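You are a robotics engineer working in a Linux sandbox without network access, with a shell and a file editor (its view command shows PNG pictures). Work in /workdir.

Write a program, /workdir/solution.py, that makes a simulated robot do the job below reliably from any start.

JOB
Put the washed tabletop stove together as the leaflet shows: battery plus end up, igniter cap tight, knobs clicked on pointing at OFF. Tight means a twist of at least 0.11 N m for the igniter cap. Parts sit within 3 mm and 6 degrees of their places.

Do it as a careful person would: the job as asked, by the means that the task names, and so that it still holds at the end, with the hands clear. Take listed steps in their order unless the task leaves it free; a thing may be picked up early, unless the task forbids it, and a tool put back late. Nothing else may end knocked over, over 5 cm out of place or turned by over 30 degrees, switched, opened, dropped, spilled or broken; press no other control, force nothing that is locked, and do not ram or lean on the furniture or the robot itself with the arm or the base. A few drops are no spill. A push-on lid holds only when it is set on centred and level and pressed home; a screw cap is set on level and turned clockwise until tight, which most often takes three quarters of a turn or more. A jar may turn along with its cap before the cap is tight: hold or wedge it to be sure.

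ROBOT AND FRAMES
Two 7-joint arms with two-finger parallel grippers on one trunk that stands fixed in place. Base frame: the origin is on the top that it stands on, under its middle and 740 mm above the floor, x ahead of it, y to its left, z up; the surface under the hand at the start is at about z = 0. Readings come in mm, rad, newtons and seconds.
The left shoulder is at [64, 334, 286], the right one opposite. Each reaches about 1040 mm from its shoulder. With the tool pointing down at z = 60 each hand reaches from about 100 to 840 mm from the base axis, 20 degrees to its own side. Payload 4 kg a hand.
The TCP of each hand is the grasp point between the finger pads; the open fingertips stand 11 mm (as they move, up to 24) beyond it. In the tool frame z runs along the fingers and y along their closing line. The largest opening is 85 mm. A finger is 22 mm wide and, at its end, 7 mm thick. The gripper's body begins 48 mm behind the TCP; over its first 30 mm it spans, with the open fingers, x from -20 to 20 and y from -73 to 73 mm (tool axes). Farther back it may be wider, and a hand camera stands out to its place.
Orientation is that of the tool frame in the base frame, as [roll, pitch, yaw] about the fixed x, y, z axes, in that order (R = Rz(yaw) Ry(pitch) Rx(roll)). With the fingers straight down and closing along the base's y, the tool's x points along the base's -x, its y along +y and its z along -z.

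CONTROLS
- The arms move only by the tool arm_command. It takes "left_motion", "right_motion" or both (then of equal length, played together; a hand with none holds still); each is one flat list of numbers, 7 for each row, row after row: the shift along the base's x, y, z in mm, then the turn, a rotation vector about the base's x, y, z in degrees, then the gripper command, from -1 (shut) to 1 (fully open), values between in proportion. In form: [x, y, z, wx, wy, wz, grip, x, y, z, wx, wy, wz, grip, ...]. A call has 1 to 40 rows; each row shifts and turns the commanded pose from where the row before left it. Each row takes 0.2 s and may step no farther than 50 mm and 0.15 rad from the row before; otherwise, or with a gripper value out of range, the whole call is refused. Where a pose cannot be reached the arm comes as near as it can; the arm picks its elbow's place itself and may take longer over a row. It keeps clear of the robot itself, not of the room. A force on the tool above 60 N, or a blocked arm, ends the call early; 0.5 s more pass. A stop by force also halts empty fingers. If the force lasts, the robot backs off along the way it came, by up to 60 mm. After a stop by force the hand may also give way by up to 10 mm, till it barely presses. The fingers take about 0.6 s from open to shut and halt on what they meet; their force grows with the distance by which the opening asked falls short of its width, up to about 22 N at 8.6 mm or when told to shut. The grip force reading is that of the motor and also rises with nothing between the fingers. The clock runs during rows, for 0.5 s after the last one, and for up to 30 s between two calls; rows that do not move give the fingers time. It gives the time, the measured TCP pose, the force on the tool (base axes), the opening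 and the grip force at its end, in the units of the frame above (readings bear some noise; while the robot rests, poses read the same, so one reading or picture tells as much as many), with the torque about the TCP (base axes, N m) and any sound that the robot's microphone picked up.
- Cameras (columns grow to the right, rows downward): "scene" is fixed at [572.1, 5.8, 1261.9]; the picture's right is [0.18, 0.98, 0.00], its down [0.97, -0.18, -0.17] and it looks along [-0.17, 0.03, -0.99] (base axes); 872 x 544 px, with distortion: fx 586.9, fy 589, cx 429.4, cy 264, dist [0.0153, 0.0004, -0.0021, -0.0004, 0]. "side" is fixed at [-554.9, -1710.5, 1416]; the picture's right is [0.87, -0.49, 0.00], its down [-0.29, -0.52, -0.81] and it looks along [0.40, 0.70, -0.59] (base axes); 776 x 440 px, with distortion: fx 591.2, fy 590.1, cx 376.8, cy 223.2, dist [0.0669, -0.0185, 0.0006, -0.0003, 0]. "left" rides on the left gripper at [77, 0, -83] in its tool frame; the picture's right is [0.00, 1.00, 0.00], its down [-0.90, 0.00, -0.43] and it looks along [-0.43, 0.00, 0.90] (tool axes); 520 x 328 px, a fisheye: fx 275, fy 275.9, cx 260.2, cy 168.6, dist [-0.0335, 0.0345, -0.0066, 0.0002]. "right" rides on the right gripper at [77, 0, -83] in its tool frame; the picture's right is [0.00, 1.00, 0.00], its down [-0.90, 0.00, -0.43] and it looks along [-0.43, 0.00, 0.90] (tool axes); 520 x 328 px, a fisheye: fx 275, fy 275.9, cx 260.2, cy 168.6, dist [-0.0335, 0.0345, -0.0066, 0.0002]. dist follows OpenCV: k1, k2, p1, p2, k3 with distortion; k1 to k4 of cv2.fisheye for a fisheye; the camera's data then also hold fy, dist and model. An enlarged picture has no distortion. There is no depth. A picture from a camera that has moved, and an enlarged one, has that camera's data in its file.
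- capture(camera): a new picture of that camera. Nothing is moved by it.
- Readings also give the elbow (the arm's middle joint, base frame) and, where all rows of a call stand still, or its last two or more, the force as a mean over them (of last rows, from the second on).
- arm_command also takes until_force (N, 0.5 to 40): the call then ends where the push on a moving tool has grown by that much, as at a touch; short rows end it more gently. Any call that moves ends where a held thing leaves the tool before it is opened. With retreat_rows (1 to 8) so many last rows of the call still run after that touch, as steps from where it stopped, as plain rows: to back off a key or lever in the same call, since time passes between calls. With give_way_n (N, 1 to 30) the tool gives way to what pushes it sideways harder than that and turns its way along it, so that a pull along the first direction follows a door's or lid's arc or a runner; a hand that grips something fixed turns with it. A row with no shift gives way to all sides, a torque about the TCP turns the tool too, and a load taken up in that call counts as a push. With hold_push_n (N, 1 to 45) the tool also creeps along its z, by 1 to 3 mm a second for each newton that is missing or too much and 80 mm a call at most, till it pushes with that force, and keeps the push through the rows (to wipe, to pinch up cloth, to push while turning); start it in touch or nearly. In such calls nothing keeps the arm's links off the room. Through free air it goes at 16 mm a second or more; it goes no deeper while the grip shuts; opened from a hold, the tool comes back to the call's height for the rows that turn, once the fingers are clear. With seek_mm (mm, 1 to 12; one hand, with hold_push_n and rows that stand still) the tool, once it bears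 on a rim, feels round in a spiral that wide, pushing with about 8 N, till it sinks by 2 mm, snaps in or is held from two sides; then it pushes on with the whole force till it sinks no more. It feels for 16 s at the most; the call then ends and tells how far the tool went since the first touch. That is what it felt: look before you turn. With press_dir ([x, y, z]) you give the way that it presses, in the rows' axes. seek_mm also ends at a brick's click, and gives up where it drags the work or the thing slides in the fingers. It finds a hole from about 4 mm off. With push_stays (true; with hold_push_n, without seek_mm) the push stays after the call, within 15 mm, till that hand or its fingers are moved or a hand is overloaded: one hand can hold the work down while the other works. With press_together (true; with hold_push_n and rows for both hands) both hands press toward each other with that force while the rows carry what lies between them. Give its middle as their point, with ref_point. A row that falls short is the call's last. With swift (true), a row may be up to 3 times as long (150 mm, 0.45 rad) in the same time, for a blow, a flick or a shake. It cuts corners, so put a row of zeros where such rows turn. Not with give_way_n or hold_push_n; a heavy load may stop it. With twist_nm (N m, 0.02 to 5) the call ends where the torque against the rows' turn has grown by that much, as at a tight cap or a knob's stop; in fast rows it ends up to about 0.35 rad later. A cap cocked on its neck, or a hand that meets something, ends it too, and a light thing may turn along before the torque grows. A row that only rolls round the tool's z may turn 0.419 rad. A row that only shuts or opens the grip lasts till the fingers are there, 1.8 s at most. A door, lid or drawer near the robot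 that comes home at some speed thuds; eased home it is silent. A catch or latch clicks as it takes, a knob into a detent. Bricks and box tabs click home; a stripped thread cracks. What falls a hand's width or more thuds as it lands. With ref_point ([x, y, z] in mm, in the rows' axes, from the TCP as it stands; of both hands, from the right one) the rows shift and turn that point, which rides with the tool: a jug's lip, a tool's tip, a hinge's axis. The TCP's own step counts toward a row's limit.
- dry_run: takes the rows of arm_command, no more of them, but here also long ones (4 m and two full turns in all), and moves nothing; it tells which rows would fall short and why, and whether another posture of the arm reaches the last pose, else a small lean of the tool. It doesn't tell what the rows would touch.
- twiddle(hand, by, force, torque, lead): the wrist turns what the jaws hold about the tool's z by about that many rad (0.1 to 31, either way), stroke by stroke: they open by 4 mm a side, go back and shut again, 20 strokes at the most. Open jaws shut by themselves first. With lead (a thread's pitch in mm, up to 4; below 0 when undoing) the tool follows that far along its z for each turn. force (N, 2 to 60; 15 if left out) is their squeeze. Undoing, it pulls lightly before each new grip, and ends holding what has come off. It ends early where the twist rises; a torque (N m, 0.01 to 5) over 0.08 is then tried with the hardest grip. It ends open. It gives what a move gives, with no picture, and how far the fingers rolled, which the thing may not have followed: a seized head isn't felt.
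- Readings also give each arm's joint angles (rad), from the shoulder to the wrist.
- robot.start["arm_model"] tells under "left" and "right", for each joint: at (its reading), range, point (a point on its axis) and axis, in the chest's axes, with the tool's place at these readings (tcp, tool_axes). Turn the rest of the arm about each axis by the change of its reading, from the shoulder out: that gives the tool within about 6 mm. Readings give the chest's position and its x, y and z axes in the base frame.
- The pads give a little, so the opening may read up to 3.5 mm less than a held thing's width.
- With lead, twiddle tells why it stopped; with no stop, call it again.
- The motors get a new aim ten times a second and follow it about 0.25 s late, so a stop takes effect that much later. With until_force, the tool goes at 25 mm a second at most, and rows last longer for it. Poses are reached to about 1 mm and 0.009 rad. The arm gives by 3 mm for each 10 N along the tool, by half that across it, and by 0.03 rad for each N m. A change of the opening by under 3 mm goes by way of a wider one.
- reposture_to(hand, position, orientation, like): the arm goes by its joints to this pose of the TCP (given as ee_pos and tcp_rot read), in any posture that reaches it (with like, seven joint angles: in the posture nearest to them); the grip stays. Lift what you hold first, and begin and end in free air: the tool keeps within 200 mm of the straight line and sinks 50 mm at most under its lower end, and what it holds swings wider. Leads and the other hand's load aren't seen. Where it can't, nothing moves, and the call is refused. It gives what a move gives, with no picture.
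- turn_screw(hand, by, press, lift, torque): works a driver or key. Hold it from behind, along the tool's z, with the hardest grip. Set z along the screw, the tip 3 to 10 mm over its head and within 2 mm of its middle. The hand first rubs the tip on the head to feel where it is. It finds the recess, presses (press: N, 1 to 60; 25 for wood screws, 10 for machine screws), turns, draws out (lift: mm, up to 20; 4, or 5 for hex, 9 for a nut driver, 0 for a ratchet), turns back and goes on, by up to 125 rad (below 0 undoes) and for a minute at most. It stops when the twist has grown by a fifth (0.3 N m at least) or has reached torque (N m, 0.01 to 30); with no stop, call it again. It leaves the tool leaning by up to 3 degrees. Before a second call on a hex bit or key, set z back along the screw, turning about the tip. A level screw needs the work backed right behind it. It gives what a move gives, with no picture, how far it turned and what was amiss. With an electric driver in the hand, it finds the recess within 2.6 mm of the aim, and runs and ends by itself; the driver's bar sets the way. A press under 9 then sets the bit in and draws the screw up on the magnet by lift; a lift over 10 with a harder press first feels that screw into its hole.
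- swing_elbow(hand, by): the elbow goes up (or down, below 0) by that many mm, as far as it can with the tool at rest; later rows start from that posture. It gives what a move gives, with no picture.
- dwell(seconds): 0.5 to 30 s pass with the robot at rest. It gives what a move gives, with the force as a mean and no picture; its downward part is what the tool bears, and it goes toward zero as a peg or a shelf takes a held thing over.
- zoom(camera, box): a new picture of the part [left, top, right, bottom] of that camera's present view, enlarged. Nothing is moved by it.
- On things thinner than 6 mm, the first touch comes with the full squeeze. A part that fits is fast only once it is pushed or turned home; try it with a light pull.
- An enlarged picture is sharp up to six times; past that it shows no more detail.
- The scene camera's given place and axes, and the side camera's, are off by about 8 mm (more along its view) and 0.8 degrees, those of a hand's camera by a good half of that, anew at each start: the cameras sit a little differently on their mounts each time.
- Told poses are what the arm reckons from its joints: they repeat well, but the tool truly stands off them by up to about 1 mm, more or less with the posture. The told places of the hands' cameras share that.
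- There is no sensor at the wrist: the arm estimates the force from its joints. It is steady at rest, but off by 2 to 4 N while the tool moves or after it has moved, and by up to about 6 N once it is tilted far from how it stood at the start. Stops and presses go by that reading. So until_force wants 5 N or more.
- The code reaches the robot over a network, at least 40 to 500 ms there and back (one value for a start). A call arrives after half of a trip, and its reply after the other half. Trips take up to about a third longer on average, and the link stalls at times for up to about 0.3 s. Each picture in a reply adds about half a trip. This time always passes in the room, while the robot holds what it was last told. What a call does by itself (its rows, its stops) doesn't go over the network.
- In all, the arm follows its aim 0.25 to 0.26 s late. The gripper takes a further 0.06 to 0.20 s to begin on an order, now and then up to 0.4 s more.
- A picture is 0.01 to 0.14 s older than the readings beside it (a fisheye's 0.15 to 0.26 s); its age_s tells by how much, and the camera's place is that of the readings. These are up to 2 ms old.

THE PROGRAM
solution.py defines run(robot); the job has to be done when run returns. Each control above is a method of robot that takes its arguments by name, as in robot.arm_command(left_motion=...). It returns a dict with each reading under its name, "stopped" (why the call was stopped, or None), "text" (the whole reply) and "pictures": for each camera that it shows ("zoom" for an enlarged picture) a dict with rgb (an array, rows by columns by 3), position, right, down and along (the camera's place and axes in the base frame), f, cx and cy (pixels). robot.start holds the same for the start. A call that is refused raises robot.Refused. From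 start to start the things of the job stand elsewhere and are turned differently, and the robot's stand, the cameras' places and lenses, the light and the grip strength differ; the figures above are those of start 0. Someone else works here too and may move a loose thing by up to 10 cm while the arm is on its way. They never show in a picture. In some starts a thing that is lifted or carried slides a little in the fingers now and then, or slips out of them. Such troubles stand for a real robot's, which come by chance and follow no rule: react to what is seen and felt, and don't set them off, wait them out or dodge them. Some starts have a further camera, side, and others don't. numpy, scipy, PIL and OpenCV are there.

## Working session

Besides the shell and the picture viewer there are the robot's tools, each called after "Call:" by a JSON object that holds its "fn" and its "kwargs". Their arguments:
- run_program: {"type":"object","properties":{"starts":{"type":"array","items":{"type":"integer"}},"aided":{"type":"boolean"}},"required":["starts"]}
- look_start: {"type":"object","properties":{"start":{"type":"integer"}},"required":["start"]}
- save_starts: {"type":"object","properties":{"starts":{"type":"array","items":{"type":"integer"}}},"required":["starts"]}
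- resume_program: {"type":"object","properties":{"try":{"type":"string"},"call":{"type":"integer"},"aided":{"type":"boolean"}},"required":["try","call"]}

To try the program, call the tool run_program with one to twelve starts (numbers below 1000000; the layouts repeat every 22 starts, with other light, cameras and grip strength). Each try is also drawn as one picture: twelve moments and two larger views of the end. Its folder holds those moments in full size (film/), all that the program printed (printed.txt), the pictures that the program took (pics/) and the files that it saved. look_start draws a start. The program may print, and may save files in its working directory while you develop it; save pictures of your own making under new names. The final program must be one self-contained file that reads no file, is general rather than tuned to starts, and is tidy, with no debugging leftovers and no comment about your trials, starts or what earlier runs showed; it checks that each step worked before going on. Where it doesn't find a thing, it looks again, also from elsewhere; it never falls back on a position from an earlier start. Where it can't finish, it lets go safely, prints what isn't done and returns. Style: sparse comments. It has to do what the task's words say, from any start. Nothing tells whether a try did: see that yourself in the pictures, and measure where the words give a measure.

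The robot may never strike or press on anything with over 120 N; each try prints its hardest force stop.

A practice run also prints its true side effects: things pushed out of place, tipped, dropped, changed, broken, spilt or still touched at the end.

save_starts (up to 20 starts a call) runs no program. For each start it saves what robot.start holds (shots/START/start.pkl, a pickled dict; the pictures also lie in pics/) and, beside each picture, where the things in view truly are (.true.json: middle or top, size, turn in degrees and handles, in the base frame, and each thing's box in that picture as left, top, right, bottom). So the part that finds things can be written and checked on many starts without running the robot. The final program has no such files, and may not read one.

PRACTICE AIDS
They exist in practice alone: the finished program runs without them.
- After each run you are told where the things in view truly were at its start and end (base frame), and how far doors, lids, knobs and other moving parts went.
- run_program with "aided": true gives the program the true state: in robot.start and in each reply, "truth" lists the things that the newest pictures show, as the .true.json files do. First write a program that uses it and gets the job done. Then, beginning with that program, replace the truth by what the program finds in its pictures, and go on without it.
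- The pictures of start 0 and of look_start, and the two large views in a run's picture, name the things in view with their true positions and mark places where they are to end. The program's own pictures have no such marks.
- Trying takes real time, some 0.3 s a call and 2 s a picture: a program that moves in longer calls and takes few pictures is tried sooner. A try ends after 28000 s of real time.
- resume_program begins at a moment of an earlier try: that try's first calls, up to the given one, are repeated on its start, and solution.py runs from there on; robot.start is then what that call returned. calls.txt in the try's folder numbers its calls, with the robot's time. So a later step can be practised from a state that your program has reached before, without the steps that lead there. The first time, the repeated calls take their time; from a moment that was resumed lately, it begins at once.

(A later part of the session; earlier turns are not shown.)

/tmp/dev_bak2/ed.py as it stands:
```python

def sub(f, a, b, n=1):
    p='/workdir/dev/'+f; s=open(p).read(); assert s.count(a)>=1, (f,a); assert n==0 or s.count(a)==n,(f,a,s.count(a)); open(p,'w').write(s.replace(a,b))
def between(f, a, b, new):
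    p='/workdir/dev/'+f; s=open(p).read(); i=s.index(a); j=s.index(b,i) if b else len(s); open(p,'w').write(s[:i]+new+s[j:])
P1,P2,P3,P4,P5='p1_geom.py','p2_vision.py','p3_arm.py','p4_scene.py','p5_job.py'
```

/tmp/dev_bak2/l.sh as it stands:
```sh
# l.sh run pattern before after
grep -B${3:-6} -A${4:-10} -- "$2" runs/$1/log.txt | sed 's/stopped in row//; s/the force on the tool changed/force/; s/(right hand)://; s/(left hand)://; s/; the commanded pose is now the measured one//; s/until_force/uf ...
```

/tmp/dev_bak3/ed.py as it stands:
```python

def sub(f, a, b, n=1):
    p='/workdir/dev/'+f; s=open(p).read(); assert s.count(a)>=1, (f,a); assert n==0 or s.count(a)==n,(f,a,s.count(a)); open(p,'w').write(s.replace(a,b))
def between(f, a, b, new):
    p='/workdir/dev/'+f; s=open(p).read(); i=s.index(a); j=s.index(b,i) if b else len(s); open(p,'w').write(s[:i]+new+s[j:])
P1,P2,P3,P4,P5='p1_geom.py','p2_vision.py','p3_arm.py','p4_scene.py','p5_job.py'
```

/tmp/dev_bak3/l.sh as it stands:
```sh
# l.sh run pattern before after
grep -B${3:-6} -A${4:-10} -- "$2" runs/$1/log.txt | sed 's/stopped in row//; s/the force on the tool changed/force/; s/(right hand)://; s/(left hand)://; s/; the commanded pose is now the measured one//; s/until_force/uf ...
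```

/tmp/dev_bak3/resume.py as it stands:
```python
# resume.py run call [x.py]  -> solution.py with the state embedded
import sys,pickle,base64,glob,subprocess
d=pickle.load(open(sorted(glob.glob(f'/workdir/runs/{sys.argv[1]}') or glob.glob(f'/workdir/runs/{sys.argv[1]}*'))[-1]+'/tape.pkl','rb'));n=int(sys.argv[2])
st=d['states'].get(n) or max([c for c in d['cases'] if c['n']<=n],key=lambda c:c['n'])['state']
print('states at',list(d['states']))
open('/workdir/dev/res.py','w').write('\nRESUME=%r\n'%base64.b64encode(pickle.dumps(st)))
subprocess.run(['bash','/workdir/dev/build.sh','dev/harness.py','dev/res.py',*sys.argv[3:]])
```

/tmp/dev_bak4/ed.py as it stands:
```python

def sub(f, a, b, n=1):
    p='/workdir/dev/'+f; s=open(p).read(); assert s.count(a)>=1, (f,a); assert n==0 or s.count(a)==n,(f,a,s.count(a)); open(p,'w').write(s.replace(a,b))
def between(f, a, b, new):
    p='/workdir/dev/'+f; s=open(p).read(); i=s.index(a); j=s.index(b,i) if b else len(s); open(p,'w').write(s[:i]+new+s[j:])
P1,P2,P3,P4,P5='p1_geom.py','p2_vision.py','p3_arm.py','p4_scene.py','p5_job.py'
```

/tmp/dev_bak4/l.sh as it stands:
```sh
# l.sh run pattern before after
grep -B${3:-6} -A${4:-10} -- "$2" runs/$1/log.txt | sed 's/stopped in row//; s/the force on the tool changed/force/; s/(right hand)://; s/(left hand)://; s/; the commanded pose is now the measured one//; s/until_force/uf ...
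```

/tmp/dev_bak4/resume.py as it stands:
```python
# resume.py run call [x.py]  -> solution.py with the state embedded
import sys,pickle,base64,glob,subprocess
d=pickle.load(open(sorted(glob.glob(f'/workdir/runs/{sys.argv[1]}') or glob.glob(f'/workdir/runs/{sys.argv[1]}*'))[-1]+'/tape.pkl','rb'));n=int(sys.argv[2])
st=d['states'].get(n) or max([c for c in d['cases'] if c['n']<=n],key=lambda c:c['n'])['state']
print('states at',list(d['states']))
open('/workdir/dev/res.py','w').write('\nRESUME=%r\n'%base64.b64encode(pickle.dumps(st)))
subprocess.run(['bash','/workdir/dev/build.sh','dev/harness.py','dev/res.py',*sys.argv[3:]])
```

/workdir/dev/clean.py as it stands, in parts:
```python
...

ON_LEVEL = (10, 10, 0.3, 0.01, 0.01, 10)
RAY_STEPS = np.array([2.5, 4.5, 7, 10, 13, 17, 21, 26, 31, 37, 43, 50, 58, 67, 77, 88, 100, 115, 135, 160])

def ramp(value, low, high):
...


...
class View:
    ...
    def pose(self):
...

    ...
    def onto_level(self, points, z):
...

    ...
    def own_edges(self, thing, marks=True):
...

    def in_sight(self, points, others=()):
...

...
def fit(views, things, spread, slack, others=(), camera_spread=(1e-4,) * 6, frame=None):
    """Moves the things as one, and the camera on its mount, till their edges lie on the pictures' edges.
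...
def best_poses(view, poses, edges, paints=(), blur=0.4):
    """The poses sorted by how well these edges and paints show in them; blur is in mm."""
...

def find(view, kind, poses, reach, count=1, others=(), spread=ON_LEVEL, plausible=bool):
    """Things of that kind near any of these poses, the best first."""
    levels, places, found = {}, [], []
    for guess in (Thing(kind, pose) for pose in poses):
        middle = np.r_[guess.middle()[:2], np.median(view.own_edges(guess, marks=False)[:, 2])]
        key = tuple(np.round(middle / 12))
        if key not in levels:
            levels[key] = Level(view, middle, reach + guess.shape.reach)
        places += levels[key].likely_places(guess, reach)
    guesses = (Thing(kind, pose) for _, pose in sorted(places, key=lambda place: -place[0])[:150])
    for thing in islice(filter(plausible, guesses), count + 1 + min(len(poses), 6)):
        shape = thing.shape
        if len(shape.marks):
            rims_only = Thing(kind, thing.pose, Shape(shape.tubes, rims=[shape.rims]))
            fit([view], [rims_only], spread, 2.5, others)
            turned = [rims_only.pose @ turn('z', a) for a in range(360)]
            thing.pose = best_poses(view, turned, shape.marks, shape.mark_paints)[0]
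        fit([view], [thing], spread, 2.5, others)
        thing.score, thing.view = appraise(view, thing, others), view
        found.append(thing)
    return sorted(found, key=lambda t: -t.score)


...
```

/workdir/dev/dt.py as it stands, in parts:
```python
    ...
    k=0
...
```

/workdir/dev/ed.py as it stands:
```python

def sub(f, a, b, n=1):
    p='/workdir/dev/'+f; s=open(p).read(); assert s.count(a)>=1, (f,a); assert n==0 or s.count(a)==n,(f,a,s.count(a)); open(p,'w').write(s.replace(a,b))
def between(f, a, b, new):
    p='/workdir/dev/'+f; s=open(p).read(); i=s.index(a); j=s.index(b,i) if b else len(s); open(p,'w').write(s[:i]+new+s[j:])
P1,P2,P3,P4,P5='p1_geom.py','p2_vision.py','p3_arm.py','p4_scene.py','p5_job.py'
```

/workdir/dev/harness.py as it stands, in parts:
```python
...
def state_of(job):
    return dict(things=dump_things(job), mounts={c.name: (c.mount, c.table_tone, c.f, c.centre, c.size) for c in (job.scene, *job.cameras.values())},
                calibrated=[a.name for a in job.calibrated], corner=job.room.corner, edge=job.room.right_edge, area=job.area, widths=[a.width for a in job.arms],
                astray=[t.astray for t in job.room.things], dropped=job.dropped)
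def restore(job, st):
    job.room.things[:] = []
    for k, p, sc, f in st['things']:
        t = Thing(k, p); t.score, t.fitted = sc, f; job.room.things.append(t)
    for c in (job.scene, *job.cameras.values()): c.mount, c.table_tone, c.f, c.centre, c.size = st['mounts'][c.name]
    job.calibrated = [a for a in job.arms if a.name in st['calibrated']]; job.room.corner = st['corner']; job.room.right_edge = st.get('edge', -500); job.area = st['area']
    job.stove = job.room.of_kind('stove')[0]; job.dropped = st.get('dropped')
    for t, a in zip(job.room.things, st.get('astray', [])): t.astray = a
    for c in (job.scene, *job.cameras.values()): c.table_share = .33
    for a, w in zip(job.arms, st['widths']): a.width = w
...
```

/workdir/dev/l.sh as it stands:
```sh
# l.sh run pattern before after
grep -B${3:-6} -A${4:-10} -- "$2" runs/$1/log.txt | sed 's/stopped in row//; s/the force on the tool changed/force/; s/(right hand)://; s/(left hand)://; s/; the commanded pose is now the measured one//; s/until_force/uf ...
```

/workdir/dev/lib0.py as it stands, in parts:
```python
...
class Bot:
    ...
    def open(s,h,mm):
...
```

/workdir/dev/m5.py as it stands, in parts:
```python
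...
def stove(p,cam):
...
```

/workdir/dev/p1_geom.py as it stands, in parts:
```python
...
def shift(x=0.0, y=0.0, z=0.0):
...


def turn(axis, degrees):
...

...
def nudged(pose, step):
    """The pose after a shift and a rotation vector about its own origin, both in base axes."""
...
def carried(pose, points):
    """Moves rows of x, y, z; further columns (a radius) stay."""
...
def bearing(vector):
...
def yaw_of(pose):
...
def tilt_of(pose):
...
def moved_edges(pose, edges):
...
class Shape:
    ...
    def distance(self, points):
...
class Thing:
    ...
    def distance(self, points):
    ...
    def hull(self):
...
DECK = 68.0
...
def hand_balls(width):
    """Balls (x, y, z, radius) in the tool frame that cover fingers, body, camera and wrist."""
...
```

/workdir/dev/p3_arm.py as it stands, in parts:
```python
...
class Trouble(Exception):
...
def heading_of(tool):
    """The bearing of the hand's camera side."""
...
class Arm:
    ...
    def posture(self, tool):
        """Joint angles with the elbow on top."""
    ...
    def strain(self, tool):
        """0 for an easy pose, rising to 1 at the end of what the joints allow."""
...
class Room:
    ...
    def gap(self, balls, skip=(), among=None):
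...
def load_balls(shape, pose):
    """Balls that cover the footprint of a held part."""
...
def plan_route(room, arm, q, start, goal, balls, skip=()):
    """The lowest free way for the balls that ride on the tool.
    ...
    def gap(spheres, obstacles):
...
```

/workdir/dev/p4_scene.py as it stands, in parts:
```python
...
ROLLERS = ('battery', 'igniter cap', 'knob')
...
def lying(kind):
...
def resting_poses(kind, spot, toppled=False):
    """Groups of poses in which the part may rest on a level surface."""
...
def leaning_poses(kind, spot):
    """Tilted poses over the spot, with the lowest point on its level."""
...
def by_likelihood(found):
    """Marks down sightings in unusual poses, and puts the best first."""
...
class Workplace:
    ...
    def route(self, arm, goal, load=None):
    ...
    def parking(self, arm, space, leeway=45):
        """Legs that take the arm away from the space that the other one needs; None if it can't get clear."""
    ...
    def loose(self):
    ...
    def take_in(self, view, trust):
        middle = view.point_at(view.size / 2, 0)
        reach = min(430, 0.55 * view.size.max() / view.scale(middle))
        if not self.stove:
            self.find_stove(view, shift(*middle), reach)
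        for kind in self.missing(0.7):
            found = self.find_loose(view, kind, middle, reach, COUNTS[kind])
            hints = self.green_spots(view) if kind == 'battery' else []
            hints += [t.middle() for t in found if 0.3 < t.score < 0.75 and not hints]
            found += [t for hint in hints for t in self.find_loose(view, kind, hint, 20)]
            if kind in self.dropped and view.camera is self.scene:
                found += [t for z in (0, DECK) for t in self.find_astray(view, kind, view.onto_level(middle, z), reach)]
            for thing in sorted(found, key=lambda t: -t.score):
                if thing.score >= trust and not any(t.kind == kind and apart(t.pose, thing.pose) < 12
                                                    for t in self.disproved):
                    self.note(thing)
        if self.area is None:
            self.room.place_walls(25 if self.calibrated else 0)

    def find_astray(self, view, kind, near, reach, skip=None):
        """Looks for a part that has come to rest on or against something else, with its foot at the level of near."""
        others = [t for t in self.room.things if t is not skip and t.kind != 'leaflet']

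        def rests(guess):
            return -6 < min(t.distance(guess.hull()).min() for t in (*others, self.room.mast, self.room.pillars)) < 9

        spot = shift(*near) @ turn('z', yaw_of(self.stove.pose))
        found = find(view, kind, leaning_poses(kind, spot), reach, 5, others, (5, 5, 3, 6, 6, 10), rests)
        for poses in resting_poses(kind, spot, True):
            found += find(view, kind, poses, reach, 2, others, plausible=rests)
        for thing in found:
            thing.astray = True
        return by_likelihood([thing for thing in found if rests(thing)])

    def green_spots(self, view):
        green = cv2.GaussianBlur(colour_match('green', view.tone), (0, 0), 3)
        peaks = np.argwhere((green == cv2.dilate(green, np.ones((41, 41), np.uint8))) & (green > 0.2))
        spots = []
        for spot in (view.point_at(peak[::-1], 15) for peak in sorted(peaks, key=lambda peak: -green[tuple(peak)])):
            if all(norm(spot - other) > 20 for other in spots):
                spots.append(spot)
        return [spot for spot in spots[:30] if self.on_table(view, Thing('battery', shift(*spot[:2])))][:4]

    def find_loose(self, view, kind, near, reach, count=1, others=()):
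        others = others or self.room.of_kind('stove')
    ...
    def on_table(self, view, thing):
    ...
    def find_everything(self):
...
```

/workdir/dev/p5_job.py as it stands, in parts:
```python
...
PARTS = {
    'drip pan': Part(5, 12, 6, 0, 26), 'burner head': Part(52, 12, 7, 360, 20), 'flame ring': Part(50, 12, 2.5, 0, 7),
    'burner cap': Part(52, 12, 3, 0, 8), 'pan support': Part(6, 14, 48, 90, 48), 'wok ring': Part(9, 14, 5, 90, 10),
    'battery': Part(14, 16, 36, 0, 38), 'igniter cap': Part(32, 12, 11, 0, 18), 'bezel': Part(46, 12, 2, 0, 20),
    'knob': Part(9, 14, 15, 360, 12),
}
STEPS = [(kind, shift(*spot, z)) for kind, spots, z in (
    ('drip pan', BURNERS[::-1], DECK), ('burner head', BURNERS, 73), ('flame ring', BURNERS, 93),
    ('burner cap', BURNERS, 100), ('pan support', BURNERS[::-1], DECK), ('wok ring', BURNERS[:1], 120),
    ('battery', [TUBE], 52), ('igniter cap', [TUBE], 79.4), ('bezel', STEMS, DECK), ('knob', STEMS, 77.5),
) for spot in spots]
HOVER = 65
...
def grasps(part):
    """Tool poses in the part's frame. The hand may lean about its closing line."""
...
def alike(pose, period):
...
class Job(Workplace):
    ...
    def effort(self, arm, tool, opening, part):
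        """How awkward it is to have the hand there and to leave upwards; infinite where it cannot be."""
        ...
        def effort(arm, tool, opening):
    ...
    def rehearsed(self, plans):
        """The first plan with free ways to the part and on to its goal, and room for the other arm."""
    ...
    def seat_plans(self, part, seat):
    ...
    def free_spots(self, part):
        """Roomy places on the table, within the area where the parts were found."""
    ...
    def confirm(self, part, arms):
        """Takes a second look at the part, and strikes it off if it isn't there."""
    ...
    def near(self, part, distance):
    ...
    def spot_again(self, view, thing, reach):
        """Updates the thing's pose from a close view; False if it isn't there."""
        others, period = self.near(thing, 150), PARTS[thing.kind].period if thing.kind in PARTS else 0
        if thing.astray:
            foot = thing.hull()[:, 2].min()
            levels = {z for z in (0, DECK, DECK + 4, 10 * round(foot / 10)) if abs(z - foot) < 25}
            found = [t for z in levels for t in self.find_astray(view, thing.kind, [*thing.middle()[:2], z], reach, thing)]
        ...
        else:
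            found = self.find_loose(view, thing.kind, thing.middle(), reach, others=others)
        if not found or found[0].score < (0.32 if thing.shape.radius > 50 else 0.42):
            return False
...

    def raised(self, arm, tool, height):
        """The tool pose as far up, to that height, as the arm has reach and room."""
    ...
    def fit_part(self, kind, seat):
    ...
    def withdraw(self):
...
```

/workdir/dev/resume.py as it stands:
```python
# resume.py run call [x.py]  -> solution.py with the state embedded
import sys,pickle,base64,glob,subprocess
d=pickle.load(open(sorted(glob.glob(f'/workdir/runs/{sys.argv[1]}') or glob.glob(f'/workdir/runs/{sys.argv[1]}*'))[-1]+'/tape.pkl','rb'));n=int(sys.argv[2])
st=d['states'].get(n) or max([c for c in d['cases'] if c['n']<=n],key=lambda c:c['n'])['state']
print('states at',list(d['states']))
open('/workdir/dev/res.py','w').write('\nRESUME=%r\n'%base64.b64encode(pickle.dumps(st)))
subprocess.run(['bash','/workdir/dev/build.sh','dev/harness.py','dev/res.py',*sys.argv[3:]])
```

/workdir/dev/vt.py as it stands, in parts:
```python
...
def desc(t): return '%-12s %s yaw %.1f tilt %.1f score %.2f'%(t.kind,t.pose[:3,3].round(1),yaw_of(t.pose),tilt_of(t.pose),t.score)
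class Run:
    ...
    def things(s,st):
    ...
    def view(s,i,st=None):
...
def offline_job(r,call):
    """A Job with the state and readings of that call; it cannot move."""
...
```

View /workdir/pics/m.png

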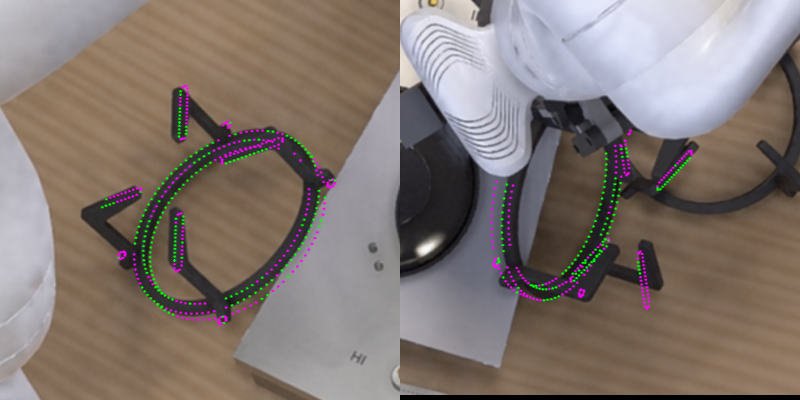

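```bash
cd /workdir; python3 - <<'EOF'
exec(open('/workdir/dev/ed.py').read())
sub(P2,"def find(view, kind,",'''def polish(view, thing, spread):
    """Tries ever smaller changes of the pose, which reaches farther than a fit."""
    shape, steps = thing.shape, np.random.default_rng(0).normal(size=(5, 300, 6)) * spread
    for size, tries in zip((0.7, 0.5, 0.4, 0.3, 0.2), steps):
        edges = moved_edges(inv(thing.pose), view.own_edges(thing))
        poses = [thing.pose] + [nudged(thing.pose, size * step) for step in tries]
        thing.pose = best_poses(view, poses, edges[::len(edges) // 150 + 1], shape.mark_paints, 1.5 * size)[0]


def find(view, kind,''')
sub(P2,"key=lambda place: -place[0])[:150])","key=lambda place: -place[0])[:150 + 15 * len(poses)])")
sub(P2,"""        fit([view], [thing], spread, 2.5, others)
        thing.score, thing.view""","""        if spread == ANY_WAY:
            polish(view, thing, spread)
        fit([view], [thing], spread, 2.5, others)
        thing.score, thing.view""")
sub(P2,"ON_LEVEL = (10, 10, 0.3, 0.01, 0.01, 10)\n","ON_LEVEL, ANY_WAY = (10, 10, 0.3, 0.01, 0.01, 10), (3, 3, 3, 6, 6, 6)\n")
between(P4,"    def find_astray","    def green_spots",'''    def find_astray(self, view, kind, near, reach, skip=None):
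        """Looks for a part that has come to rest on or against something else, with its foot at the level of near."""
        others = [t for t in self.room.things if t is not skip and t.kind != 'leaflet']

        def rests(guess, slack=12):
            middle, points = guess.middle(), np.vstack([guess.hull(), guess.middle()])
            gaps = [t.distance(points).min() for t in (*others, self.room.mast, self.room.pillars)
                    if norm(t.middle() - middle) < t.shape.reach + guess.shape.reach]
            twins = [t for t in others if t.kind == kind or {t.kind, kind} == {'battery', 'holder'}]
            return (abs(min(gaps, default=slack)) < slack
                    and all(norm(t.middle() - middle) > min(45, 1.1 * t.shape.radius) for t in twins))

        spot = shift(*near) @ turn('z', yaw_of(self.stove.pose))
        found = find(view, kind, leaning_poses(kind, spot), reach, 5, others, ANY_WAY, rests)
        for poses in resting_poses(kind, spot, True):
            found += find(view, kind, poses, reach, 3, others, plausible=rests)
        for thing in found:
            thing.astray = True
        return by_likelihood([thing for thing in found if rests(thing, 7)])

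''')
EOF
(python3 dev/dt.py '020*' 0 > /tmp/a.txt 2>&1 & python3 dev/dt.py '020*' 1 > /tmp/b.txt 2>&1; wait); cat /tmp/a.txt /tmp/b.txt | tr -s ' ' | sed 's/\.0\b//g; s/\. / /g'
```

```text
== 30 70 burner head [([30, -99, 13], 0), ([331, 39, 88], 18)]
 #29 10s [333 38 83.] t15 s0.76 | [371 115 90.] t17 s0.45
== 30 241 battery [([417, 49, 93], 0)]
 #111 20s [364 -39 24.] t22 s0.58 | [ 560 -154 27.] t24 s0.57 | [ 637 -177 29.] t26 s0.57
== 30 342 knob [([259, 325, 91], 0)]
 #135 17s [251 52 83.] t0 s0.87
 #136 16s [241 317 84.] t142 s0.55 | [182 520 21.] t83 s0.47
 #137 14s 
== 33 116 flame ring [([77, 68, 7], 0), ([444, -130, 85], 26)]
 #37 7s [ 444 -131 87.] t8 s0.79
== 33 218 pan support [([293, 328, 30], 0), ([371, 254, 74], 51)]
 #57 16s [295 327 31.] t1 s0.79 | [295 323 46.] t2 s0.73 | [372 253 77.] t52 s0.60
 #58 15s [295 326 36.] t1 s0.78 | [373 255 69.] t51 s0.58 | [296 305 98.] t0 s0.55
 #59 9s 
== 33 356 bezel [([376, -474, 5], 0), ([207, -370, 5], 0)]
== 40 90 burner head [([136, -457, 13], 0), ([281, -354, 89], 21)]
 #32 8s [ 280 -353 87.] t21 s0.77
== 40 188 burner cap [([385, -472, 6], 0), ([386, -177, 74], 0)]
 #59 7s [ 123 -663 4.] t22 s0.47 | [ 348 -343 91.] t53 s0.45
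 #60 6s [555 63 21.] t76 s0.59 | [394 -66 87.] t55 s0.51 | [ 320 -118 81.] t50 s0.49
 #61 5s [ 385 -178 74.] t0 s1.00
== 40 412 knob [([363, -696, 14], 0)]
 #109 16s [ 347 -338 91.] t36 s0.69 | [ 364 -336 86.] t90 s0.55
== 41 112 flame ring [([338, -82, 75], 0), ([237, -245, 7], 0)]
 #39 6s [336 -82 77.] t0 s0.96
== 41 232 pan support [([317, 406, 61], 30), ([395, 20, 98], 0)]
 #66 16s [318 406 63.] t30 s0.61
 #67 10s 
 #68 16s [317 404 67.] t30 s0.64 | [321 410 51.] t29 s0.63 | [326 416 34.] t28 s0.49
== 30 102 burner head [([264, -78, 13], 180), ([379, 325, 86], 0)]
== 30 295 bezel [([259, 325, 73], 0), ([193, 103, 5], 180)]
== 33 64 burner head [([131, -454, 13], 0), ([238, -113, 85], 13)]
 #25 8s 
 #26 9s [ 238 -113 88.] t13 s0.75
== 33 148 flame ring [([113, -40, 7], 0), ([390, 114, 100], 0)]
== 33 312 battery [([328, -143, 93], 0)]
 #109 20s [ 307 -428 26.] t19 s0.60 | [ 605 -408 25.] t24 s0.56 | [ 550 -314 28.] t17 s0.47
== 40 35 drip pan [([421, 15, 76], 0), ([452, 311, 8], 0)]
 #18 10s 
 #19 13s [421 13 80.] t5 s0.81 | [417 -2 118.] t41 s0.60 | [449 284 52.] t60 s0.53
== 40 120 burner head [([277, -362, 81], 0), ([354, -83, 86], 0)]
 #38 9s 
 #39 9s 
 #40 7s [ 47 -49 94.] t69 s0.54
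== 40 220 burner cap [([364, -386, 74], 0), ([355, -83, 106], 0)]
== 41 68 burner head [([254, -36, 81], 0), ([107, -37, 13], 0)]
 #30 8s [253 -36 81.] t0 s0.82 | [ 97 -38 80.] t0 s0.61
== 41 172 burner cap [([390, 229, 106], 0), ([402, -75, 74], 0)]
== 41 646 knob [([244, 184, 82], 0)]
 #267 15s [272 124 86.] t90 s0.66
 #268 12s [244 184 82.] t0 s0.89 | [277 124 82.] t0 s0.70
 #269 12s [ 379 -338 12.] t132 s0.66
```

```bash
cd /workdir; python3 - <<'EOF'
exec(open('/workdir/dev/ed.py').read())
sub(P4,"""            if kind in self.dropped and view.camera is self.scene:
                found += [t for z in (0, DECK) for t in self.find_astray(view, kind, view.onto_level(middle, z), reach)]
""","""            if kind in self.dropped and (kind == 'battery' or view.camera is self.scene):
                areas = [(hint, 30) for hint in hints] if kind == 'battery' else [(middle, reach)]
                for (near, extent), z in product(areas, (0, DECK)):
                    found += self.find_astray(view, kind, view.onto_level(near, z + 15) - [0, 0, 15], extent)
""")
sub(P4,"""        return [spot for spot in spots[:30] if self.on_table(view, Thing('battery', shift(*spot[:2])))][:4]
""","""        return [spot for spot in spots[:30] if self.on_table(view, Thing('battery', shift(*spot[:2])))
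                or ('battery' in self.dropped and self.stove.distance(view.onto_level(spot, DECK)) < 20)][:4]
""")
EOF
cat > /tmp/a.py <<'EOF'
exec(open('/workdir/dev/vt.py').read())
for run,call,pics in (('020_start30',246,(110,111)),('020_start33',317,(108,109,115))):
    r=Run(run);job=offline_job(r,call+1);job.dropped={'battery'};job.room.things[:]=[t for t in job.room.things if t.kind!='battery']
    for i in pics:
        v=r.view(i);h=job.green_spots(v);print(run,i,v.camera.name,[v.onto_level(x,83).round() for x in h])
        for x in h:
            for z in (0,DECK):
                f=job.find_astray(v,'battery',v.onto_level(x,z+15)-[0,0,15],30)
                if f: print('   ',z,' | '.join('%s t%.0f s%.2f'%(t.middle().round(),tilt_of(t.pose),t.score) for t in f[:3]))
EOF
python3 /tmp/a.py
```

```text
020_start30 110 left [array([421.,  54.,  83.]), array([373., 113.,  83.]), array([378., 343.,  83.])]
    68.0 [417.  48.  93.] t0 s0.73 | [416.  44.  93.] t9 s0.69 | [404.  67.  98.] t2 s0.48
    68.0 [366. 109.  95.] t18 s0.43 | [377. 115.  89.] t19 s0.41 | [383. 127.  95.] t29 s0.37
    0 [344. 451.  19.] t122 s0.00 | [332. 463.  24.] t57 s0.00 | [360. 447.  13.] t124 s0.00
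    68.0 [391. 325.  87.] t129 s0.51 | [367. 318.  89.] t47 s0.47 | [369. 322.  84.] t129 s0.44
020_start30 111 scene [array([415.,  44.,  83.])]
    68.0 [390.  60.  86.] t32 s0.60 | [409.  49.  91.] t35 s0.58 | [409.  49.  87.] t22 s0.51
020_start33 108 right [array([ 327., -146.,   83.]), array([275., 117.,  83.])]
    0 [ 317. -203.   27.] t5 s0.00 | [ 317. -203.   26.] t4 s0.00 | [ 318. -201.   28.] t6 s0.00
    68.0 [ 326. -152.   90.] t12 s0.71 | [ 327. -148.   91.] t8 s0.69 | [ 327. -149.   93.] t0 s0.63
    0 [218. 180.  23.] t48 s0.90 | [216. 179.  20.] t53 s0.89
    68.0 [281. 108.  91.] t34 s0.60 | [277. 111.  92.] t35 s0.52 | [280. 106.  99.] t32 s0.47
020_start33 109 scene [array([ 332., -140.,   83.])]
    68.0 [ 327. -145.   95.] t6 s0.80 | [ 327. -143.   93.] t0 s0.76 | [ 327. -143.   93.] t180 s0.59
020_start33 115 right [array([ 329., -137.,   83.])]
    68.0 [ 330. -141.   93.] t0 s0.63 | [ 326. -115.   76.] t88 s0.60 | [ 349. -133.   83.] t109 s0.56
```

```bash
cd /workdir; python3 - <<'EOF'
exec(open('/workdir/dev/ed.py').read())
sub(P4,"""            thing.astray = True
        return by""","""            thing.astray = True
            thing.score *= ramp(view.in_sight(view.own_edges(thing)[:, :3], others).mean(), 0.15, 0.6)
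        return by""")
sub(P5,"(0.32 if thing.shape.radius > 50 else 0.42):","(0.32 if thing.shape.radius > 50 else 0.42) + 0.12 * thing.astray:")
EOF
cat > dev/x.py <<'EOF'
def experiment(job):
    job.find_everything(); job.dropped = {'knob'}
    job.fit_part(*STEPS[-1]); job.withdraw()
EOF
python3 dev/resume.py 020_start41 687 dev/x.py >/dev/null; sed -i "s/job.dropped = st.get('dropped')/job.dropped = st['dropped'] if isinstance(st.get('dropped'), set) else set()/; s/dropped=job.dropped)/dropped=set(job.dropped))/" dev/harness.py; python3 dev/resume.py 020_start41 687 dev/x.py >/dev/null
```

```text
(no output)
```

Call:
{"fn": "resume_program", "kwargs": {"try": "020_start41", "call": 687}}

```text
start 41: the program ran to its end; ended at 1958 s after 28 calls; force stops 0; side effects: none; picture: runs/021_start41/film.png
truly, at the start (base frame, mm): tabletop stove middle [362.0, 124.0, 46.0], turned -88.0 degrees; drip pan middle [64.0, 527.0, 8.0], turned -120.0 degrees; burner head middle [14.0, -152.0, 13.0], turned 177.0 degrees; flame ring middle [296.0, -148.0, 7.0], turned -84.0 degrees; burner cap middle [392.0, -151.0, 6.0], turned -34.0 degrees; pan support middle [267.0, 445.0, 30.0], turned -170.0 degrees; knob bezel middle [144.0, -425.0, 5.0], turned -141.0 degrees; drip pan middle [348.0, 623.0, 8.0], turned 83.0 degrees; burner head middle [107.0, -37.0, 13.0], turned 9.0 degrees; flame ring middle [237.0, -245.0, 7.0], turned -156.0 degrees; burner cap middle [401.0, -246.0, 6.0], turned 2.0 degrees; pan support middle [451.0, 458.0, 30.0], turned 84.0 degrees; knob bezel middle [325.0, -248.0, 5.0], turned -85.0 degrees; wok ring middle [588.0, -286.0, 20.0], turned -86.0 degrees; battery middle [358.0, -406.0, 25.0], turned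 179.0 degrees; stove knob middle [166.0, -349.0, 14.0], turned 49.0 degrees
truly, at the end (base frame, mm): tabletop stove middle [362.0, 124.0, 46.0], turned -88.0 degrees; drip pan middle [390.0, 229.0, 76.0], turned 108.0 degrees; burner head middle [389.0, 230.0, 86.0], turned -88.0 degrees; flame ring middle [390.0, 229.0, 100.0], turned -58.0 degrees; burner cap middle [390.0, 229.0, 106.0], turned 12.0 degrees; pan support middle [317.0, 406.0, 61.0], turned 81.0 degrees; knob bezel middle [275.0, 17.0, 73.0], turned -36.0 degrees; drip pan middle [395.0, 19.0, 76.0], turned -19.0 degrees; burner head middle [394.0, 19.0, 86.0], turned -88.0 degrees; flame ring middle [395.0, 19.0, 100.0], turned -125.0 degrees; burner cap middle [396.0, 19.0, 106.0], turned -13.0 degrees; pan support middle [395.0, 20.0, 98.0], turned 1.0 degrees; knob bezel middle [270.0, 227.0, 73.0], turned -24.0 degrees; wok ring middle [588.0, -286.0, 20.0], turned -86.0 degrees; battery middle [272.0, 122.0, 77.0], turned -108.0 degrees; stove knob middle [269.0, 227.0, 91.0], turned -89.0 degrees
Trying again: no hand can get at the knob.
Trying again: no hand can get at the knob.
Trying again: no hand can get at the knob.
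Trying again: no hand can get at the knob.
Trying again: no hand can get at the knob.
Trying again: no hand can get at the knob.
Trying again: no hand can get at the knob.
Trying again: no hand can get at the knob.
Trying again: no hand can get at the knob.
 28  1958 Traceback (most recent call last):
  File "solution.py", line 1937, in run
    experiment(Job(TAP))
    ~~~~~~~~~~^^^^^^^^^^
  File "solution.py", line 1946, in experiment
    job.fit_part(*STEPS[-1]); job.withdraw()
    ~~~~~~~~~~~~^^^^^^^^^^^^
  File "solution.py", line 1794, in fit_part
    raise Trouble(f'a {kind} is not to be seen' if kind in self.missing() else f'the {kind} could not be fitted')
<run_path>.Trouble: the knob could not be fitted

 28  1958 END cpu 80 pics 11
```

```bash
cd /workdir; bash dev/l.sh 021_start41 "" 0 0 165 | head -70
```

```text
 1 1778 dwell R {'seconds': 0.5} [ 109.4 -167.7 200.2] F [ 0.4 1.5 -0.3] Tz -0.01 op 85.1 
 2 1778 take_in scene missing ['pan support', 'knob'] #0
 3 1778 take_in scene missing ['pan support'] #1
 3 1778 STATE knob
 4 1824 28r R [ 150.4 -842.5 199.5] F [1.5 1.1 1.4] Tz -0.14 op 85.1 
 5 1833 38r L [ 40.5 -179.6 111.6] F [-0.1 0.3 -0.3] Tz -0.01 op 85.1 
 6 1833 spot_again True knob [ 68.9 -218.1 18. ] y-178.8 t90.0 s0.77 sc 0.86 #2
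 6 1833 next_move log failed AttributeError("'str' object has no attribute 'arm'")
 6 1833 TROUBLE no hand can get at the knob
 6 1833 STATE knob
 7 1847 40r L [ 69.4 -161.3 111.7] F [0.4 1.2 0.1] Tz 0.25 op 85.1 
 8 1850 reposture_to L [ 69. -160.9 111.9] F [ 0.1 0.9 -0.4] Tz -0.03 op 85.1 
 9 1851 5r L [ 72.4 -182.9 111.3] F [-0.3 0. 0.2] Tz 0.10 op 85.1 
 10 1851 spot_again True knob [ 68.4 -218. 18. ] y-178.6 t90.0 s0.77 sc 0.94 #3
 10 1851 next_move log failed AttributeError("'str' object has no attribute 'arm'")
 10 1851 TROUBLE no hand can get at the knob
 10 1851 STATE knob
 11 1864 33r L [ 33. -138.8 111.6] F [1.6 0.3 0.3] Tz 0.00 op 85.1 
 12 1867 reposture_to L [ 33.4 -138.5 111.3] F [0.7 1. 1.1] Tz -0.07 op 85.1 
 13 1870 9r L [ 21.5 -195.8 111.8] F [ 1.4 0.7 -0.3] Tz 0.05 op 85.1 
 14 1870 spot_again True knob [ 69. -218.1 18. ] y-179.3 t90.0 s0.77 sc 0.85 #4
 14 1870 next_move log failed AttributeError("'str' object has no attribute 'arm'")
 14 1870 TROUBLE no hand can get at the knob
 14 1870 STATE knob
 15 1882 30r L [ 59. -139.6 112. ] F [-0.3 0.5 1.9] Tz 0.08 op 85.1 
 16 1885 reposture_to L [ 59.3 -139.5 111.8] F [1.2 1.4 0.5] Tz 0.02 op 85.1 
 17 1888 12r L [ 71.5 -182.5 111.5] F [ 0.8 0.6 -0.1] Tz 0.07 op 85.1 
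 18 1888 spot_again True knob [ 68.7 -218.1 18. ] y-178.6 t90.0 s0.77 sc 0.92 #5
 18 1888 next_move log failed AttributeError("'str' object has no attribute 'arm'")
 18 1888 TROUBLE no hand can get at the knob
 18 1888 STATE knob
 19 1902 40r L [ 22.4 -194.7 111.9] F [ 1.3 0.5 -0.2] Tz -0.01 op 85.1 
 20 1902 spot_again True knob [ 68.8 -217.7 18. ] y-178.9 t90.0 s0.77 sc 0.82 #6
 20 1902 next_move log failed AttributeError("'str' object has no attribute 'arm'")
 20 1902 TROUBLE no hand can get at the knob
 20 1902 STATE knob
 21 1916 40r L [ 71.9 -182.4 111.9] F [0. 1.1 2.1] Tz 0.05 op 85.1 
 22 1916 spot_again True knob [ 68.9 -217.9 18. ] y-178.6 t90.0 s0.77 sc 0.90 #7
 22 1916 next_move log failed AttributeError("'str' object has no attribute 'arm'")
 22 1916 TROUBLE no hand can get at the knob
 22 1916 STATE knob
 23 1929 40r L [ 22.3 -195.2 111.8] F [0.5 1.1 0.9] Tz 0.11 op 85.1 
 24 1929 spot_again True knob [ 69.2 -217.9 18. ] y-178.9 t90.0 s0.77 sc 0.84 #8
 24 1929 next_move log failed AttributeError("'str' object has no attribute 'arm'")
 24 1929 TROUBLE no hand can get at the knob
 24 1929 STATE knob
 25 1944 40r L [ 71.6 -180.9 112.3] F [-0.2 0.9 0.4] Tz -0.05 op 85.1 
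 26 1944 spot_again True knob [ 68.7 -218.2 18. ] y-178.5 t90.0 s0.77 sc 0.89 #9
 26 1944 next_move log failed AttributeError("'str' object has no attribute 'arm'")
 26 1944 TROUBLE no hand can get at the knob
 26 1944 STATE knob
 27 1958 40r L [ 21.8 -195.9 111.7] F [-0.3 0.9 1. ] Tz -0.03 op 85.1 
 28 1958 spot_again True knob [ 68.7 -217.9 18. ] y-178.9 t90.0 s0.79 sc 0.88 #10
 28 1958 next_move log failed AttributeError("'str' object has no attribute 'arm'")
 28 1958 TROUBLE no hand can get at the knob
 28 1958 Traceback (most recent call last):
 File "solution.py", line 1937, in run
 experiment(Job(TAP))
 ~~~~~~~~~~^^^^^^^^^^
 File "solution.py", line 1946, in experiment
 job.fit_part(*STEPS[-1]); job.withdraw()
 ~~~~~~~~~~~~^^^^^^^^^^^^
 File "solution.py", line 1794, in fit_part
 raise Trouble(f'a {kind} is not to be seen' if kind in self.missing() else f'the {kind} could not be fitted')
<run_path>.Trouble: the knob could not be fitted

 28 1958 END cpu 80 pics 11
```

```bash
cd /workdir; python3 - <<'EOF'
exec(open('/workdir/dev/ed.py').read())
between(P5,"    def relay_plan","    def look_over",'''    def stand_plan(self, part, seat=None):
        """A way to stand the part somewhere roomy; with a seat, so that it can be taken again for it."""
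        for spot in self.free_spots(part):
            goals = [(goal, 0) for goal in alike(spot, 30)]
            if seat is not None:
                turns = goals if PARTS[part.kind].period == 360 else goals[:1]
                onward = [self.seat_plans(Thing(part.kind, goal), seat)[:1] for goal, _ in turns]
                goals = [(goal, plans[0].cost) for (goal, _), plans in zip(goals, onward * 12) if plans]
            plan = self.rehearsed(self.plans(part, goals))
            if plan:
                return plan
        return None

    def lay_plan(self, part):
        """A way to lay a toppled part on its side so that it can be stood up from there."""
        roll = turn('z', -bearing(-part.pose[2].round(1)))
        for spot in self.free_spots(part) if part.kind in ROLLERS and part.pose[2, 2] < 0.5 else ():
            upright = [(goal, 0) for goal in alike(spot, 30)]
            sides = [Thing(part.kind, goal @ lying(part.kind) @ roll) for goal, _ in upright]
            goals = [(goal, onward.cost) for side in sides for onward in self.plans(side, upright)[:1]
                     for goal in alike(side.pose, 30)]
            plan = self.rehearsed(self.plans(part, goals))
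            if plan:
                return plan
        return None

    def next_move(self, kind, seat):
        """A plan and whether it ends on the seat; if not, it shifts the part or a neighbour that is in the way."""
        parts = [t for t in self.loose() if t.kind == kind]
        parts = [t for t in parts if t.astray] or parts
        plans = sorted((plan for part in parts for plan in self.seat_plans(part, seat)), key=lambda plan: plan.cost)
        plan = self.rehearsed(plans)
        if plan:
            return plan, True
        for part in parts:
            plan = self.stand_plan(part, seat) or self.stand_plan(part) or self.lay_plan(part)
            for other in sorted(set(self.near(part, 40)) & set(self.loose()), key=lambda t: t.distance(part.middle())):
                plan = plan or self.stand_plan(other)
            if plan:
                return plan, False
        for part in parts:
            self.confirm(part, self.calibrated)
        raise Trouble(f'no hand can get at the {kind}')

''')
EOF
python3 dev/resume.py 020_start41 687 dev/x.py >/dev/null
```

```text
(no output)
```

Call:
{"fn": "resume_program", "kwargs": {"try": "020_start41", "call": 687}}

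```text
start 41: the program ran to its end; ended at 2004 s after 29 calls; force stops 0; side effects: none; picture: runs/022_start41/film.png
truly, at the start (base frame, mm): tabletop stove middle [362.0, 124.0, 46.0], turned -88.0 degrees; drip pan middle [64.0, 527.0, 8.0], turned -120.0 degrees; burner head middle [14.0, -152.0, 13.0], turned 177.0 degrees; flame ring middle [296.0, -148.0, 7.0], turned -84.0 degrees; burner cap middle [392.0, -151.0, 6.0], turned -34.0 degrees; pan support middle [267.0, 445.0, 30.0], turned -170.0 degrees; knob bezel middle [144.0, -425.0, 5.0], turned -141.0 degrees; drip pan middle [348.0, 623.0, 8.0], turned 83.0 degrees; burner head middle [107.0, -37.0, 13.0], turned 9.0 degrees; flame ring middle [237.0, -245.0, 7.0], turned -156.0 degrees; burner cap middle [401.0, -246.0, 6.0], turned 2.0 degrees; pan support middle [451.0, 458.0, 30.0], turned 84.0 degrees; knob bezel middle [325.0, -248.0, 5.0], turned -85.0 degrees; wok ring middle [588.0, -286.0, 20.0], turned -86.0 degrees; battery middle [358.0, -406.0, 25.0], turned 179.0 degrees; stove knob middle [166.0, -349.0, 14.0], turned 49.0 degrees
truly, at the end (base frame, mm): tabletop stove middle [362.0, 124.0, 46.0], turned -88.0 degrees; drip pan middle [390.0, 229.0, 76.0], turned 108.0 degrees; burner head middle [389.0, 230.0, 86.0], turned -88.0 degrees; flame ring middle [390.0, 229.0, 100.0], turned -58.0 degrees; burner cap middle [390.0, 229.0, 106.0], turned 12.0 degrees; pan support middle [317.0, 406.0, 61.0], turned 81.0 degrees; knob bezel middle [275.0, 17.0, 73.0], turned -36.0 degrees; drip pan middle [395.0, 19.0, 76.0], turned -19.0 degrees; burner head middle [394.0, 19.0, 86.0], turned -88.0 degrees; flame ring middle [395.0, 19.0, 100.0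], turned -125.0 degrees; burner cap middle [396.0, 19.0, 106.0], turned -13.0 degrees; pan support middle [395.0, 20.0, 98.0], turned 1.0 degrees; knob bezel middle [270.0, 227.0, 73.0], turned -24.0 degrees; wok ring middle [588.0, -286.0, 20.0], turned -86.0 degrees; stove knob middle [269.0, 227.0, 91.0], turned -89.0 degrees; stove knob middle [55.0, -218.0, 18.0], turned 91.0 degrees
Trying again: no hand can get at the knob.
Trying again: no hand can get at the knob.
Trying again: no hand can get at the knob.
Trying again: no hand can get at the knob.
Trying again: no hand can get at the knob.
Trying again: no hand can get at the knob.
Trying again: no hand can get at the knob.
Trying again: no hand can get at the knob.
Trying again: no hand can get at the knob.
 29  2004 Traceback (most recent call last):
  File "solution.py", line 1948, in run
    experiment(Job(TAP))
    ~~~~~~~~~~^^^^^^^^^^
  File "solution.py", line 1957, in experiment
    job.fit_part(*STEPS[-1]); job.withdraw()
    ~~~~~~~~~~~~^^^^^^^^^^^^
  File "solution.py", line 1805, in fit_part
    raise Trouble(f'a {kind} is not to be seen' if kind in self.missing() else f'the {kind} could not be fitted')
<run_path>.Trouble: the knob could not be fitted

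 29  2004 END cpu 130 pics 12
```

```bash
cd /workdir; bash dev/l.sh 022_start41 "" 0 0 165 | grep -v "[0-9]r [RL] \[" | head -50
```

```text
 1 1778 dwell R {'seconds': 0.5} [ 109.1 -167.7 199.8] F [ 0.4 1.5 -0.3] Tz 0.00 op 85.1 
 2 1778 take_in scene missing ['pan support', 'knob'] #0
 2 1778 STATE knob
 4 1807 spot_again False knob [282.4 115.8 86. ] y-34.0 t90.0 s0.61 ASTRAY sc 0.37 #1
 4 1807 next_move log failed AttributeError("'str' object has no attribute 'arm'")
 4 1807 TROUBLE no hand can get at the knob
 5 1807 take_in scene missing ['pan support', 'knob'] #2
 6 1807 take_in scene missing ['pan support'] #3
 6 1807 STATE knob
 9 1872 spot_again True knob [ 68.5 -217.9 17.9] y-179.0 t90.0 s0.79 sc 0.88 #4
 9 1872 next_move log failed AttributeError("'str' object has no attribute 'arm'")
 9 1872 TROUBLE no hand can get at the knob
 9 1872 STATE knob
 11 1892 reposture_to L [ 69.9 -160.8 111.1] F [0.4 1.3 0.8] Tz 0.02 op 85.1 
 13 1894 spot_again True knob [ 68.4 -218.1 18. ] y-179.5 t90.0 s0.79 sc 0.75 #5
 13 1894 next_move log failed AttributeError("'str' object has no attribute 'arm'")
 13 1894 TROUBLE no hand can get at the knob
 13 1894 STATE knob
 15 1913 reposture_to L [ 34.5 -140. 112.1] F [1.4 0.7 1.2] Tz -0.01 op 85.1 
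 17 1915 spot_again True knob [ 69.1 -218. 18. ] y-179.3 t90.0 s0.79 sc 0.85 #6
 17 1915 next_move log failed AttributeError("'str' object has no attribute 'arm'")
 17 1915 TROUBLE no hand can get at the knob
 17 1915 STATE knob
 19 1934 reposture_to L [ 59.3 -139.5 111.5] F [0.3 1.2 0.4] Tz 0.01 op 85.1 
 21 1937 spot_again True knob [ 68.3 -218. 18. ] y-179.6 t90.0 s0.79 sc 0.76 #7
 21 1937 next_move log failed AttributeError("'str' object has no attribute 'arm'")
 21 1937 TROUBLE no hand can get at the knob
 21 1937 STATE knob
 23 1954 spot_again True knob [ 69. -217.9 18. ] y-179.4 t90.0 s0.79 sc 0.85 #8
 23 1954 next_move log failed AttributeError("'str' object has no attribute 'arm'")
 23 1954 TROUBLE no hand can get at the knob
 23 1954 STATE knob
 25 1970 spot_again True knob [ 68.4 -217.9 18. ] y-179.6 t90.0 s0.79 sc 0.77 #9
 25 1970 next_move log failed AttributeError("'str' object has no attribute 'arm'")
 25 1970 TROUBLE no hand can get at the knob
 25 1970 STATE knob
 27 1987 spot_again True knob [ 68.5 -217.6 18. ] y-178.7 t90.0 s0.79 sc 0.88 #10
 27 1987 next_move log failed AttributeError("'str' object has no attribute 'arm'")
 27 1987 TROUBLE no hand can get at the knob
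 27 1987 STATE knob
 29 2004 spot_again True knob [ 68.6 -217.9 18. ] y-179.4 t90.0 s0.79 sc 0.79 #11
 29 2004 next_move log failed AttributeError("'str' object has no attribute 'arm'")
 29 2004 TROUBLE no hand can get at the knob
 29 2004 Traceback (most recent call last):
 File "solution.py", line 1948, in run
 experiment(Job(TAP))
 ~~~~~~~~~~^^^^^^^^^^
 File "solution.py", line 1957, in experiment
 job.fit_part(*STEPS[-1]); job.withdraw()
 ~~~~~~~~~~~~^^^^^^^^^^^^
```

```bash
cd /workdir; cat > /tmp/a.py <<'EOF'
exec(open('/workdir/dev/vt.py').read())
r=Run('022_start41');job=offline_job(r,10);part=[t for t in job.loose() if t.kind=='knob'][0];print(desc(part),[s[:2,3] for s in job.free_spots(part)])
for arm in job.arms:
    for g in grasps(part):
        tool=part.pose@g.tool
        if g.opening>45:
            print(arm.name,'head %.0f'%heading_of(tool),tool[:3,2],'strain %.1f %.1f'%(arm.strain(tool),arm.strain(shift(z=45)@tool)),'gap %.0f'%job.room.gap(carried(tool,hand_balls(50)),[part]),'eff %.1f'%job.effort(arm,tool,g.opening,part),arm.posture(tool).round(1))
EOF
python3 /tmp/a.py | tr -s ' '
```

```text
knob [ 68. -217.3 18. ] yaw -179.2 tilt 90.0 score 0.71 [array([145., 75.]), array([145., -65.]), array([ 460., -170.]), array([ 75., 145.]), array([ 40., -100.]), array([ 355., -170.])]
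left head 181 [-0. 0. -1.] strain 2.4 1.6 gap -6 eff inf [-1.6 0.9 0. 1.5 0. 0.8 1.6]
left head 1 [ 0. -0. -1.] strain 2.4 1.6 gap -6 eff inf [-1.6 0.9 0. 1.5 0. 0.8 -1.6]
left head 181 [-0.71 -0.01 -0.71] strain 0.2 0.2 gap 12 eff 1.1 [-1.2 1.1 0. 1.3 -0.8 1.2 2.4]
left head 1 [ 0.71 0.01 -0.71] strain 0.2 0.2 gap 12 eff inf [-2. 1.1 0. 1.3 0.8 1.3 -2.4]
left head 181 [ 0.71 0.01 -0.71] strain 0.2 0.2 gap 12 eff inf [-2. 1.1 0. 1.3 0.8 1.3 0.7]
left head 1 [-0.71 -0.01 -0.71] strain 0.2 0.2 gap 12 eff 0.5 [-1.2 1.1 0. 1.3 -0.8 1.2 -0.7]
left head 181 [-0.82 -0.01 -0.57] strain 0.4 0.4 gap 15 eff 0.9 [-1.1 1.2 0. 1.2 -0.9 1.4 2.5]
left head 1 [ 0.82 0.01 -0.57] strain 0.3 0.3 gap 14 eff inf [-2. 1.2 0. 1.2 0.8 1.4 -2.5]
left head 181 [ 0.57 0.01 -0.82] strain 0.1 0.1 gap 6 eff inf [-1.9 1. 0. 1.3 0.6 1.1 0.8]
left head 1 [-0.57 -0.01 -0.82] strain 0.1 0.1 gap 7 eff 0.9 [-1.2 1. 0. 1.4 -0.7 1.1 -0.9]
left head 181 [-0.88 -0.01 -0.47] strain 0.4 0.4 gap 17 eff 0.8 [-1.1 1.3 0. 1.1 -0.9 1.5 2.5]
left head 1 [ 0.88 0.01 -0.47] strain 0.4 0.4 gap 16 eff inf [-2.1 1.3 0. 1.1 0.9 1.5 -2.5]
right head 181 [-0. 0. -1.] strain 3.6 3.0 gap -6 eff inf [ 1.6 0.6 0. 3. 0. -0.4 -1.6]
right head 1 [ 0. -0. -1.] strain 3.6 3.0 gap -6 eff inf [ 1.6 0.6 0. 3. 0. -0.4 1.6]
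right head 181 [-0.71 -0.01 -0.71] strain 1.2 1.5 gap 12 eff inf [0.5 0.9 0. 2.5 0.6 0.6 3. ]
right head 1 [ 0.71 0.01 -0.71] strain 1.3 1.5 gap 12 eff inf [ 2.7 0.9 0. 2.5 -0.6 0.6 -3. ]
right head 181 [ 0.71 0.01 -0.71] strain 1.3 1.3 gap 12 eff inf [ 2.7 0.9 0. 2.5 -0.6 0.6 0.2]
right head 1 [-0.71 -0.01 -0.71] strain 1.1 1.1 gap 12 eff inf [ 0.5 0.9 0. 2.5 0.6 0.6 -0.2]
right head 181 [-0.82 -0.01 -0.57] strain 1.3 1.5 gap 15 eff inf [0.4 1. 0. 2.4 0.5 0.8 3. ]
right head 1 [ 0.82 0.01 -0.57] strain 1.4 1.5 gap 14 eff inf [ 2.8 1. 0. 2.4 -0.5 0.8 -3. ]
right head 181 [ 0.57 0.01 -0.82] strain 1.8 1.7 gap 6 eff inf [ 2.6 0.7 0. 2.6 -0.8 0.4 0.3]
right head 1 [-0.57 -0.01 -0.82] strain 1.8 1.7 gap 7 eff inf [ 0.6 0.7 0. 2.6 0.8 0.4 -0.3]
right head 181 [-0.88 -0.01 -0.47] strain 1.4 1.5 gap 17 eff inf [0.4 1.1 0. 2.3 0.4 0.9 3.1]
right head 1 [ 0.88 0.01 -0.47] strain 1.4 1.4 gap 16 eff inf [ 2.8 1.1 0. 2.3 -0.4 0.9 -3. ]
```

```bash
cd /workdir; cat > /tmp/a.py <<'EOF'
exec(open('/workdir/dev/vt.py').read())
r=Run('022_start41');job=offline_job(r,10);part=[t for t in job.loose() if t.kind=='knob'][0];self=job
roll = turn('z', -bearing(-part.pose[2].round(1)))
for spot in self.free_spots(part):
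    upright = [(goal, 0) for goal in alike(spot, 30)]
    sides = [Thing(part.kind, goal @ lying(part.kind) @ roll) for goal, _ in upright]
    goals = [(goal, onward.cost) for side in sides for onward in self.plans(side, upright)[:1] for goal in alike(side.pose, 30)]
    plans=self.plans(part, goals);print(spot[:2,3],len(goals)//12,len(plans))
    for plan in plans[:3]:
        arm, rule = plan.arm, PARTS[plan.part.kind]
        start, end = part.pose @ plan.grasp.tool, plan.goal @ plan.grasp.tool
        balls = np.vstack([hand_balls(plan.grasp.width), load_balls(part.shape, inv(plan.grasp.tool))])
        carry = plan_route(self.room, arm, arm.posture(start), start, shift(z=rule.entry + 15) @ end, balls, [part])
        fetch = self.route(arm, self.raised(arm, start, HOVER))
        print('  ',arm.name,plan.cost,bool(carry),bool(fetch),self.parking(self.other(arm),arm.balls(arm.posture(start))) is not None)
EOF
python3 /tmp/a.py | tr -s ' '
```

```text
[145. 75.] 0 0
[145. -65.] 0 0
[ 460. -170.] 0 0
[ 75. 145.] 0 0
[ 40. -100.] 0 0
[ 355. -170.] 0 0
```

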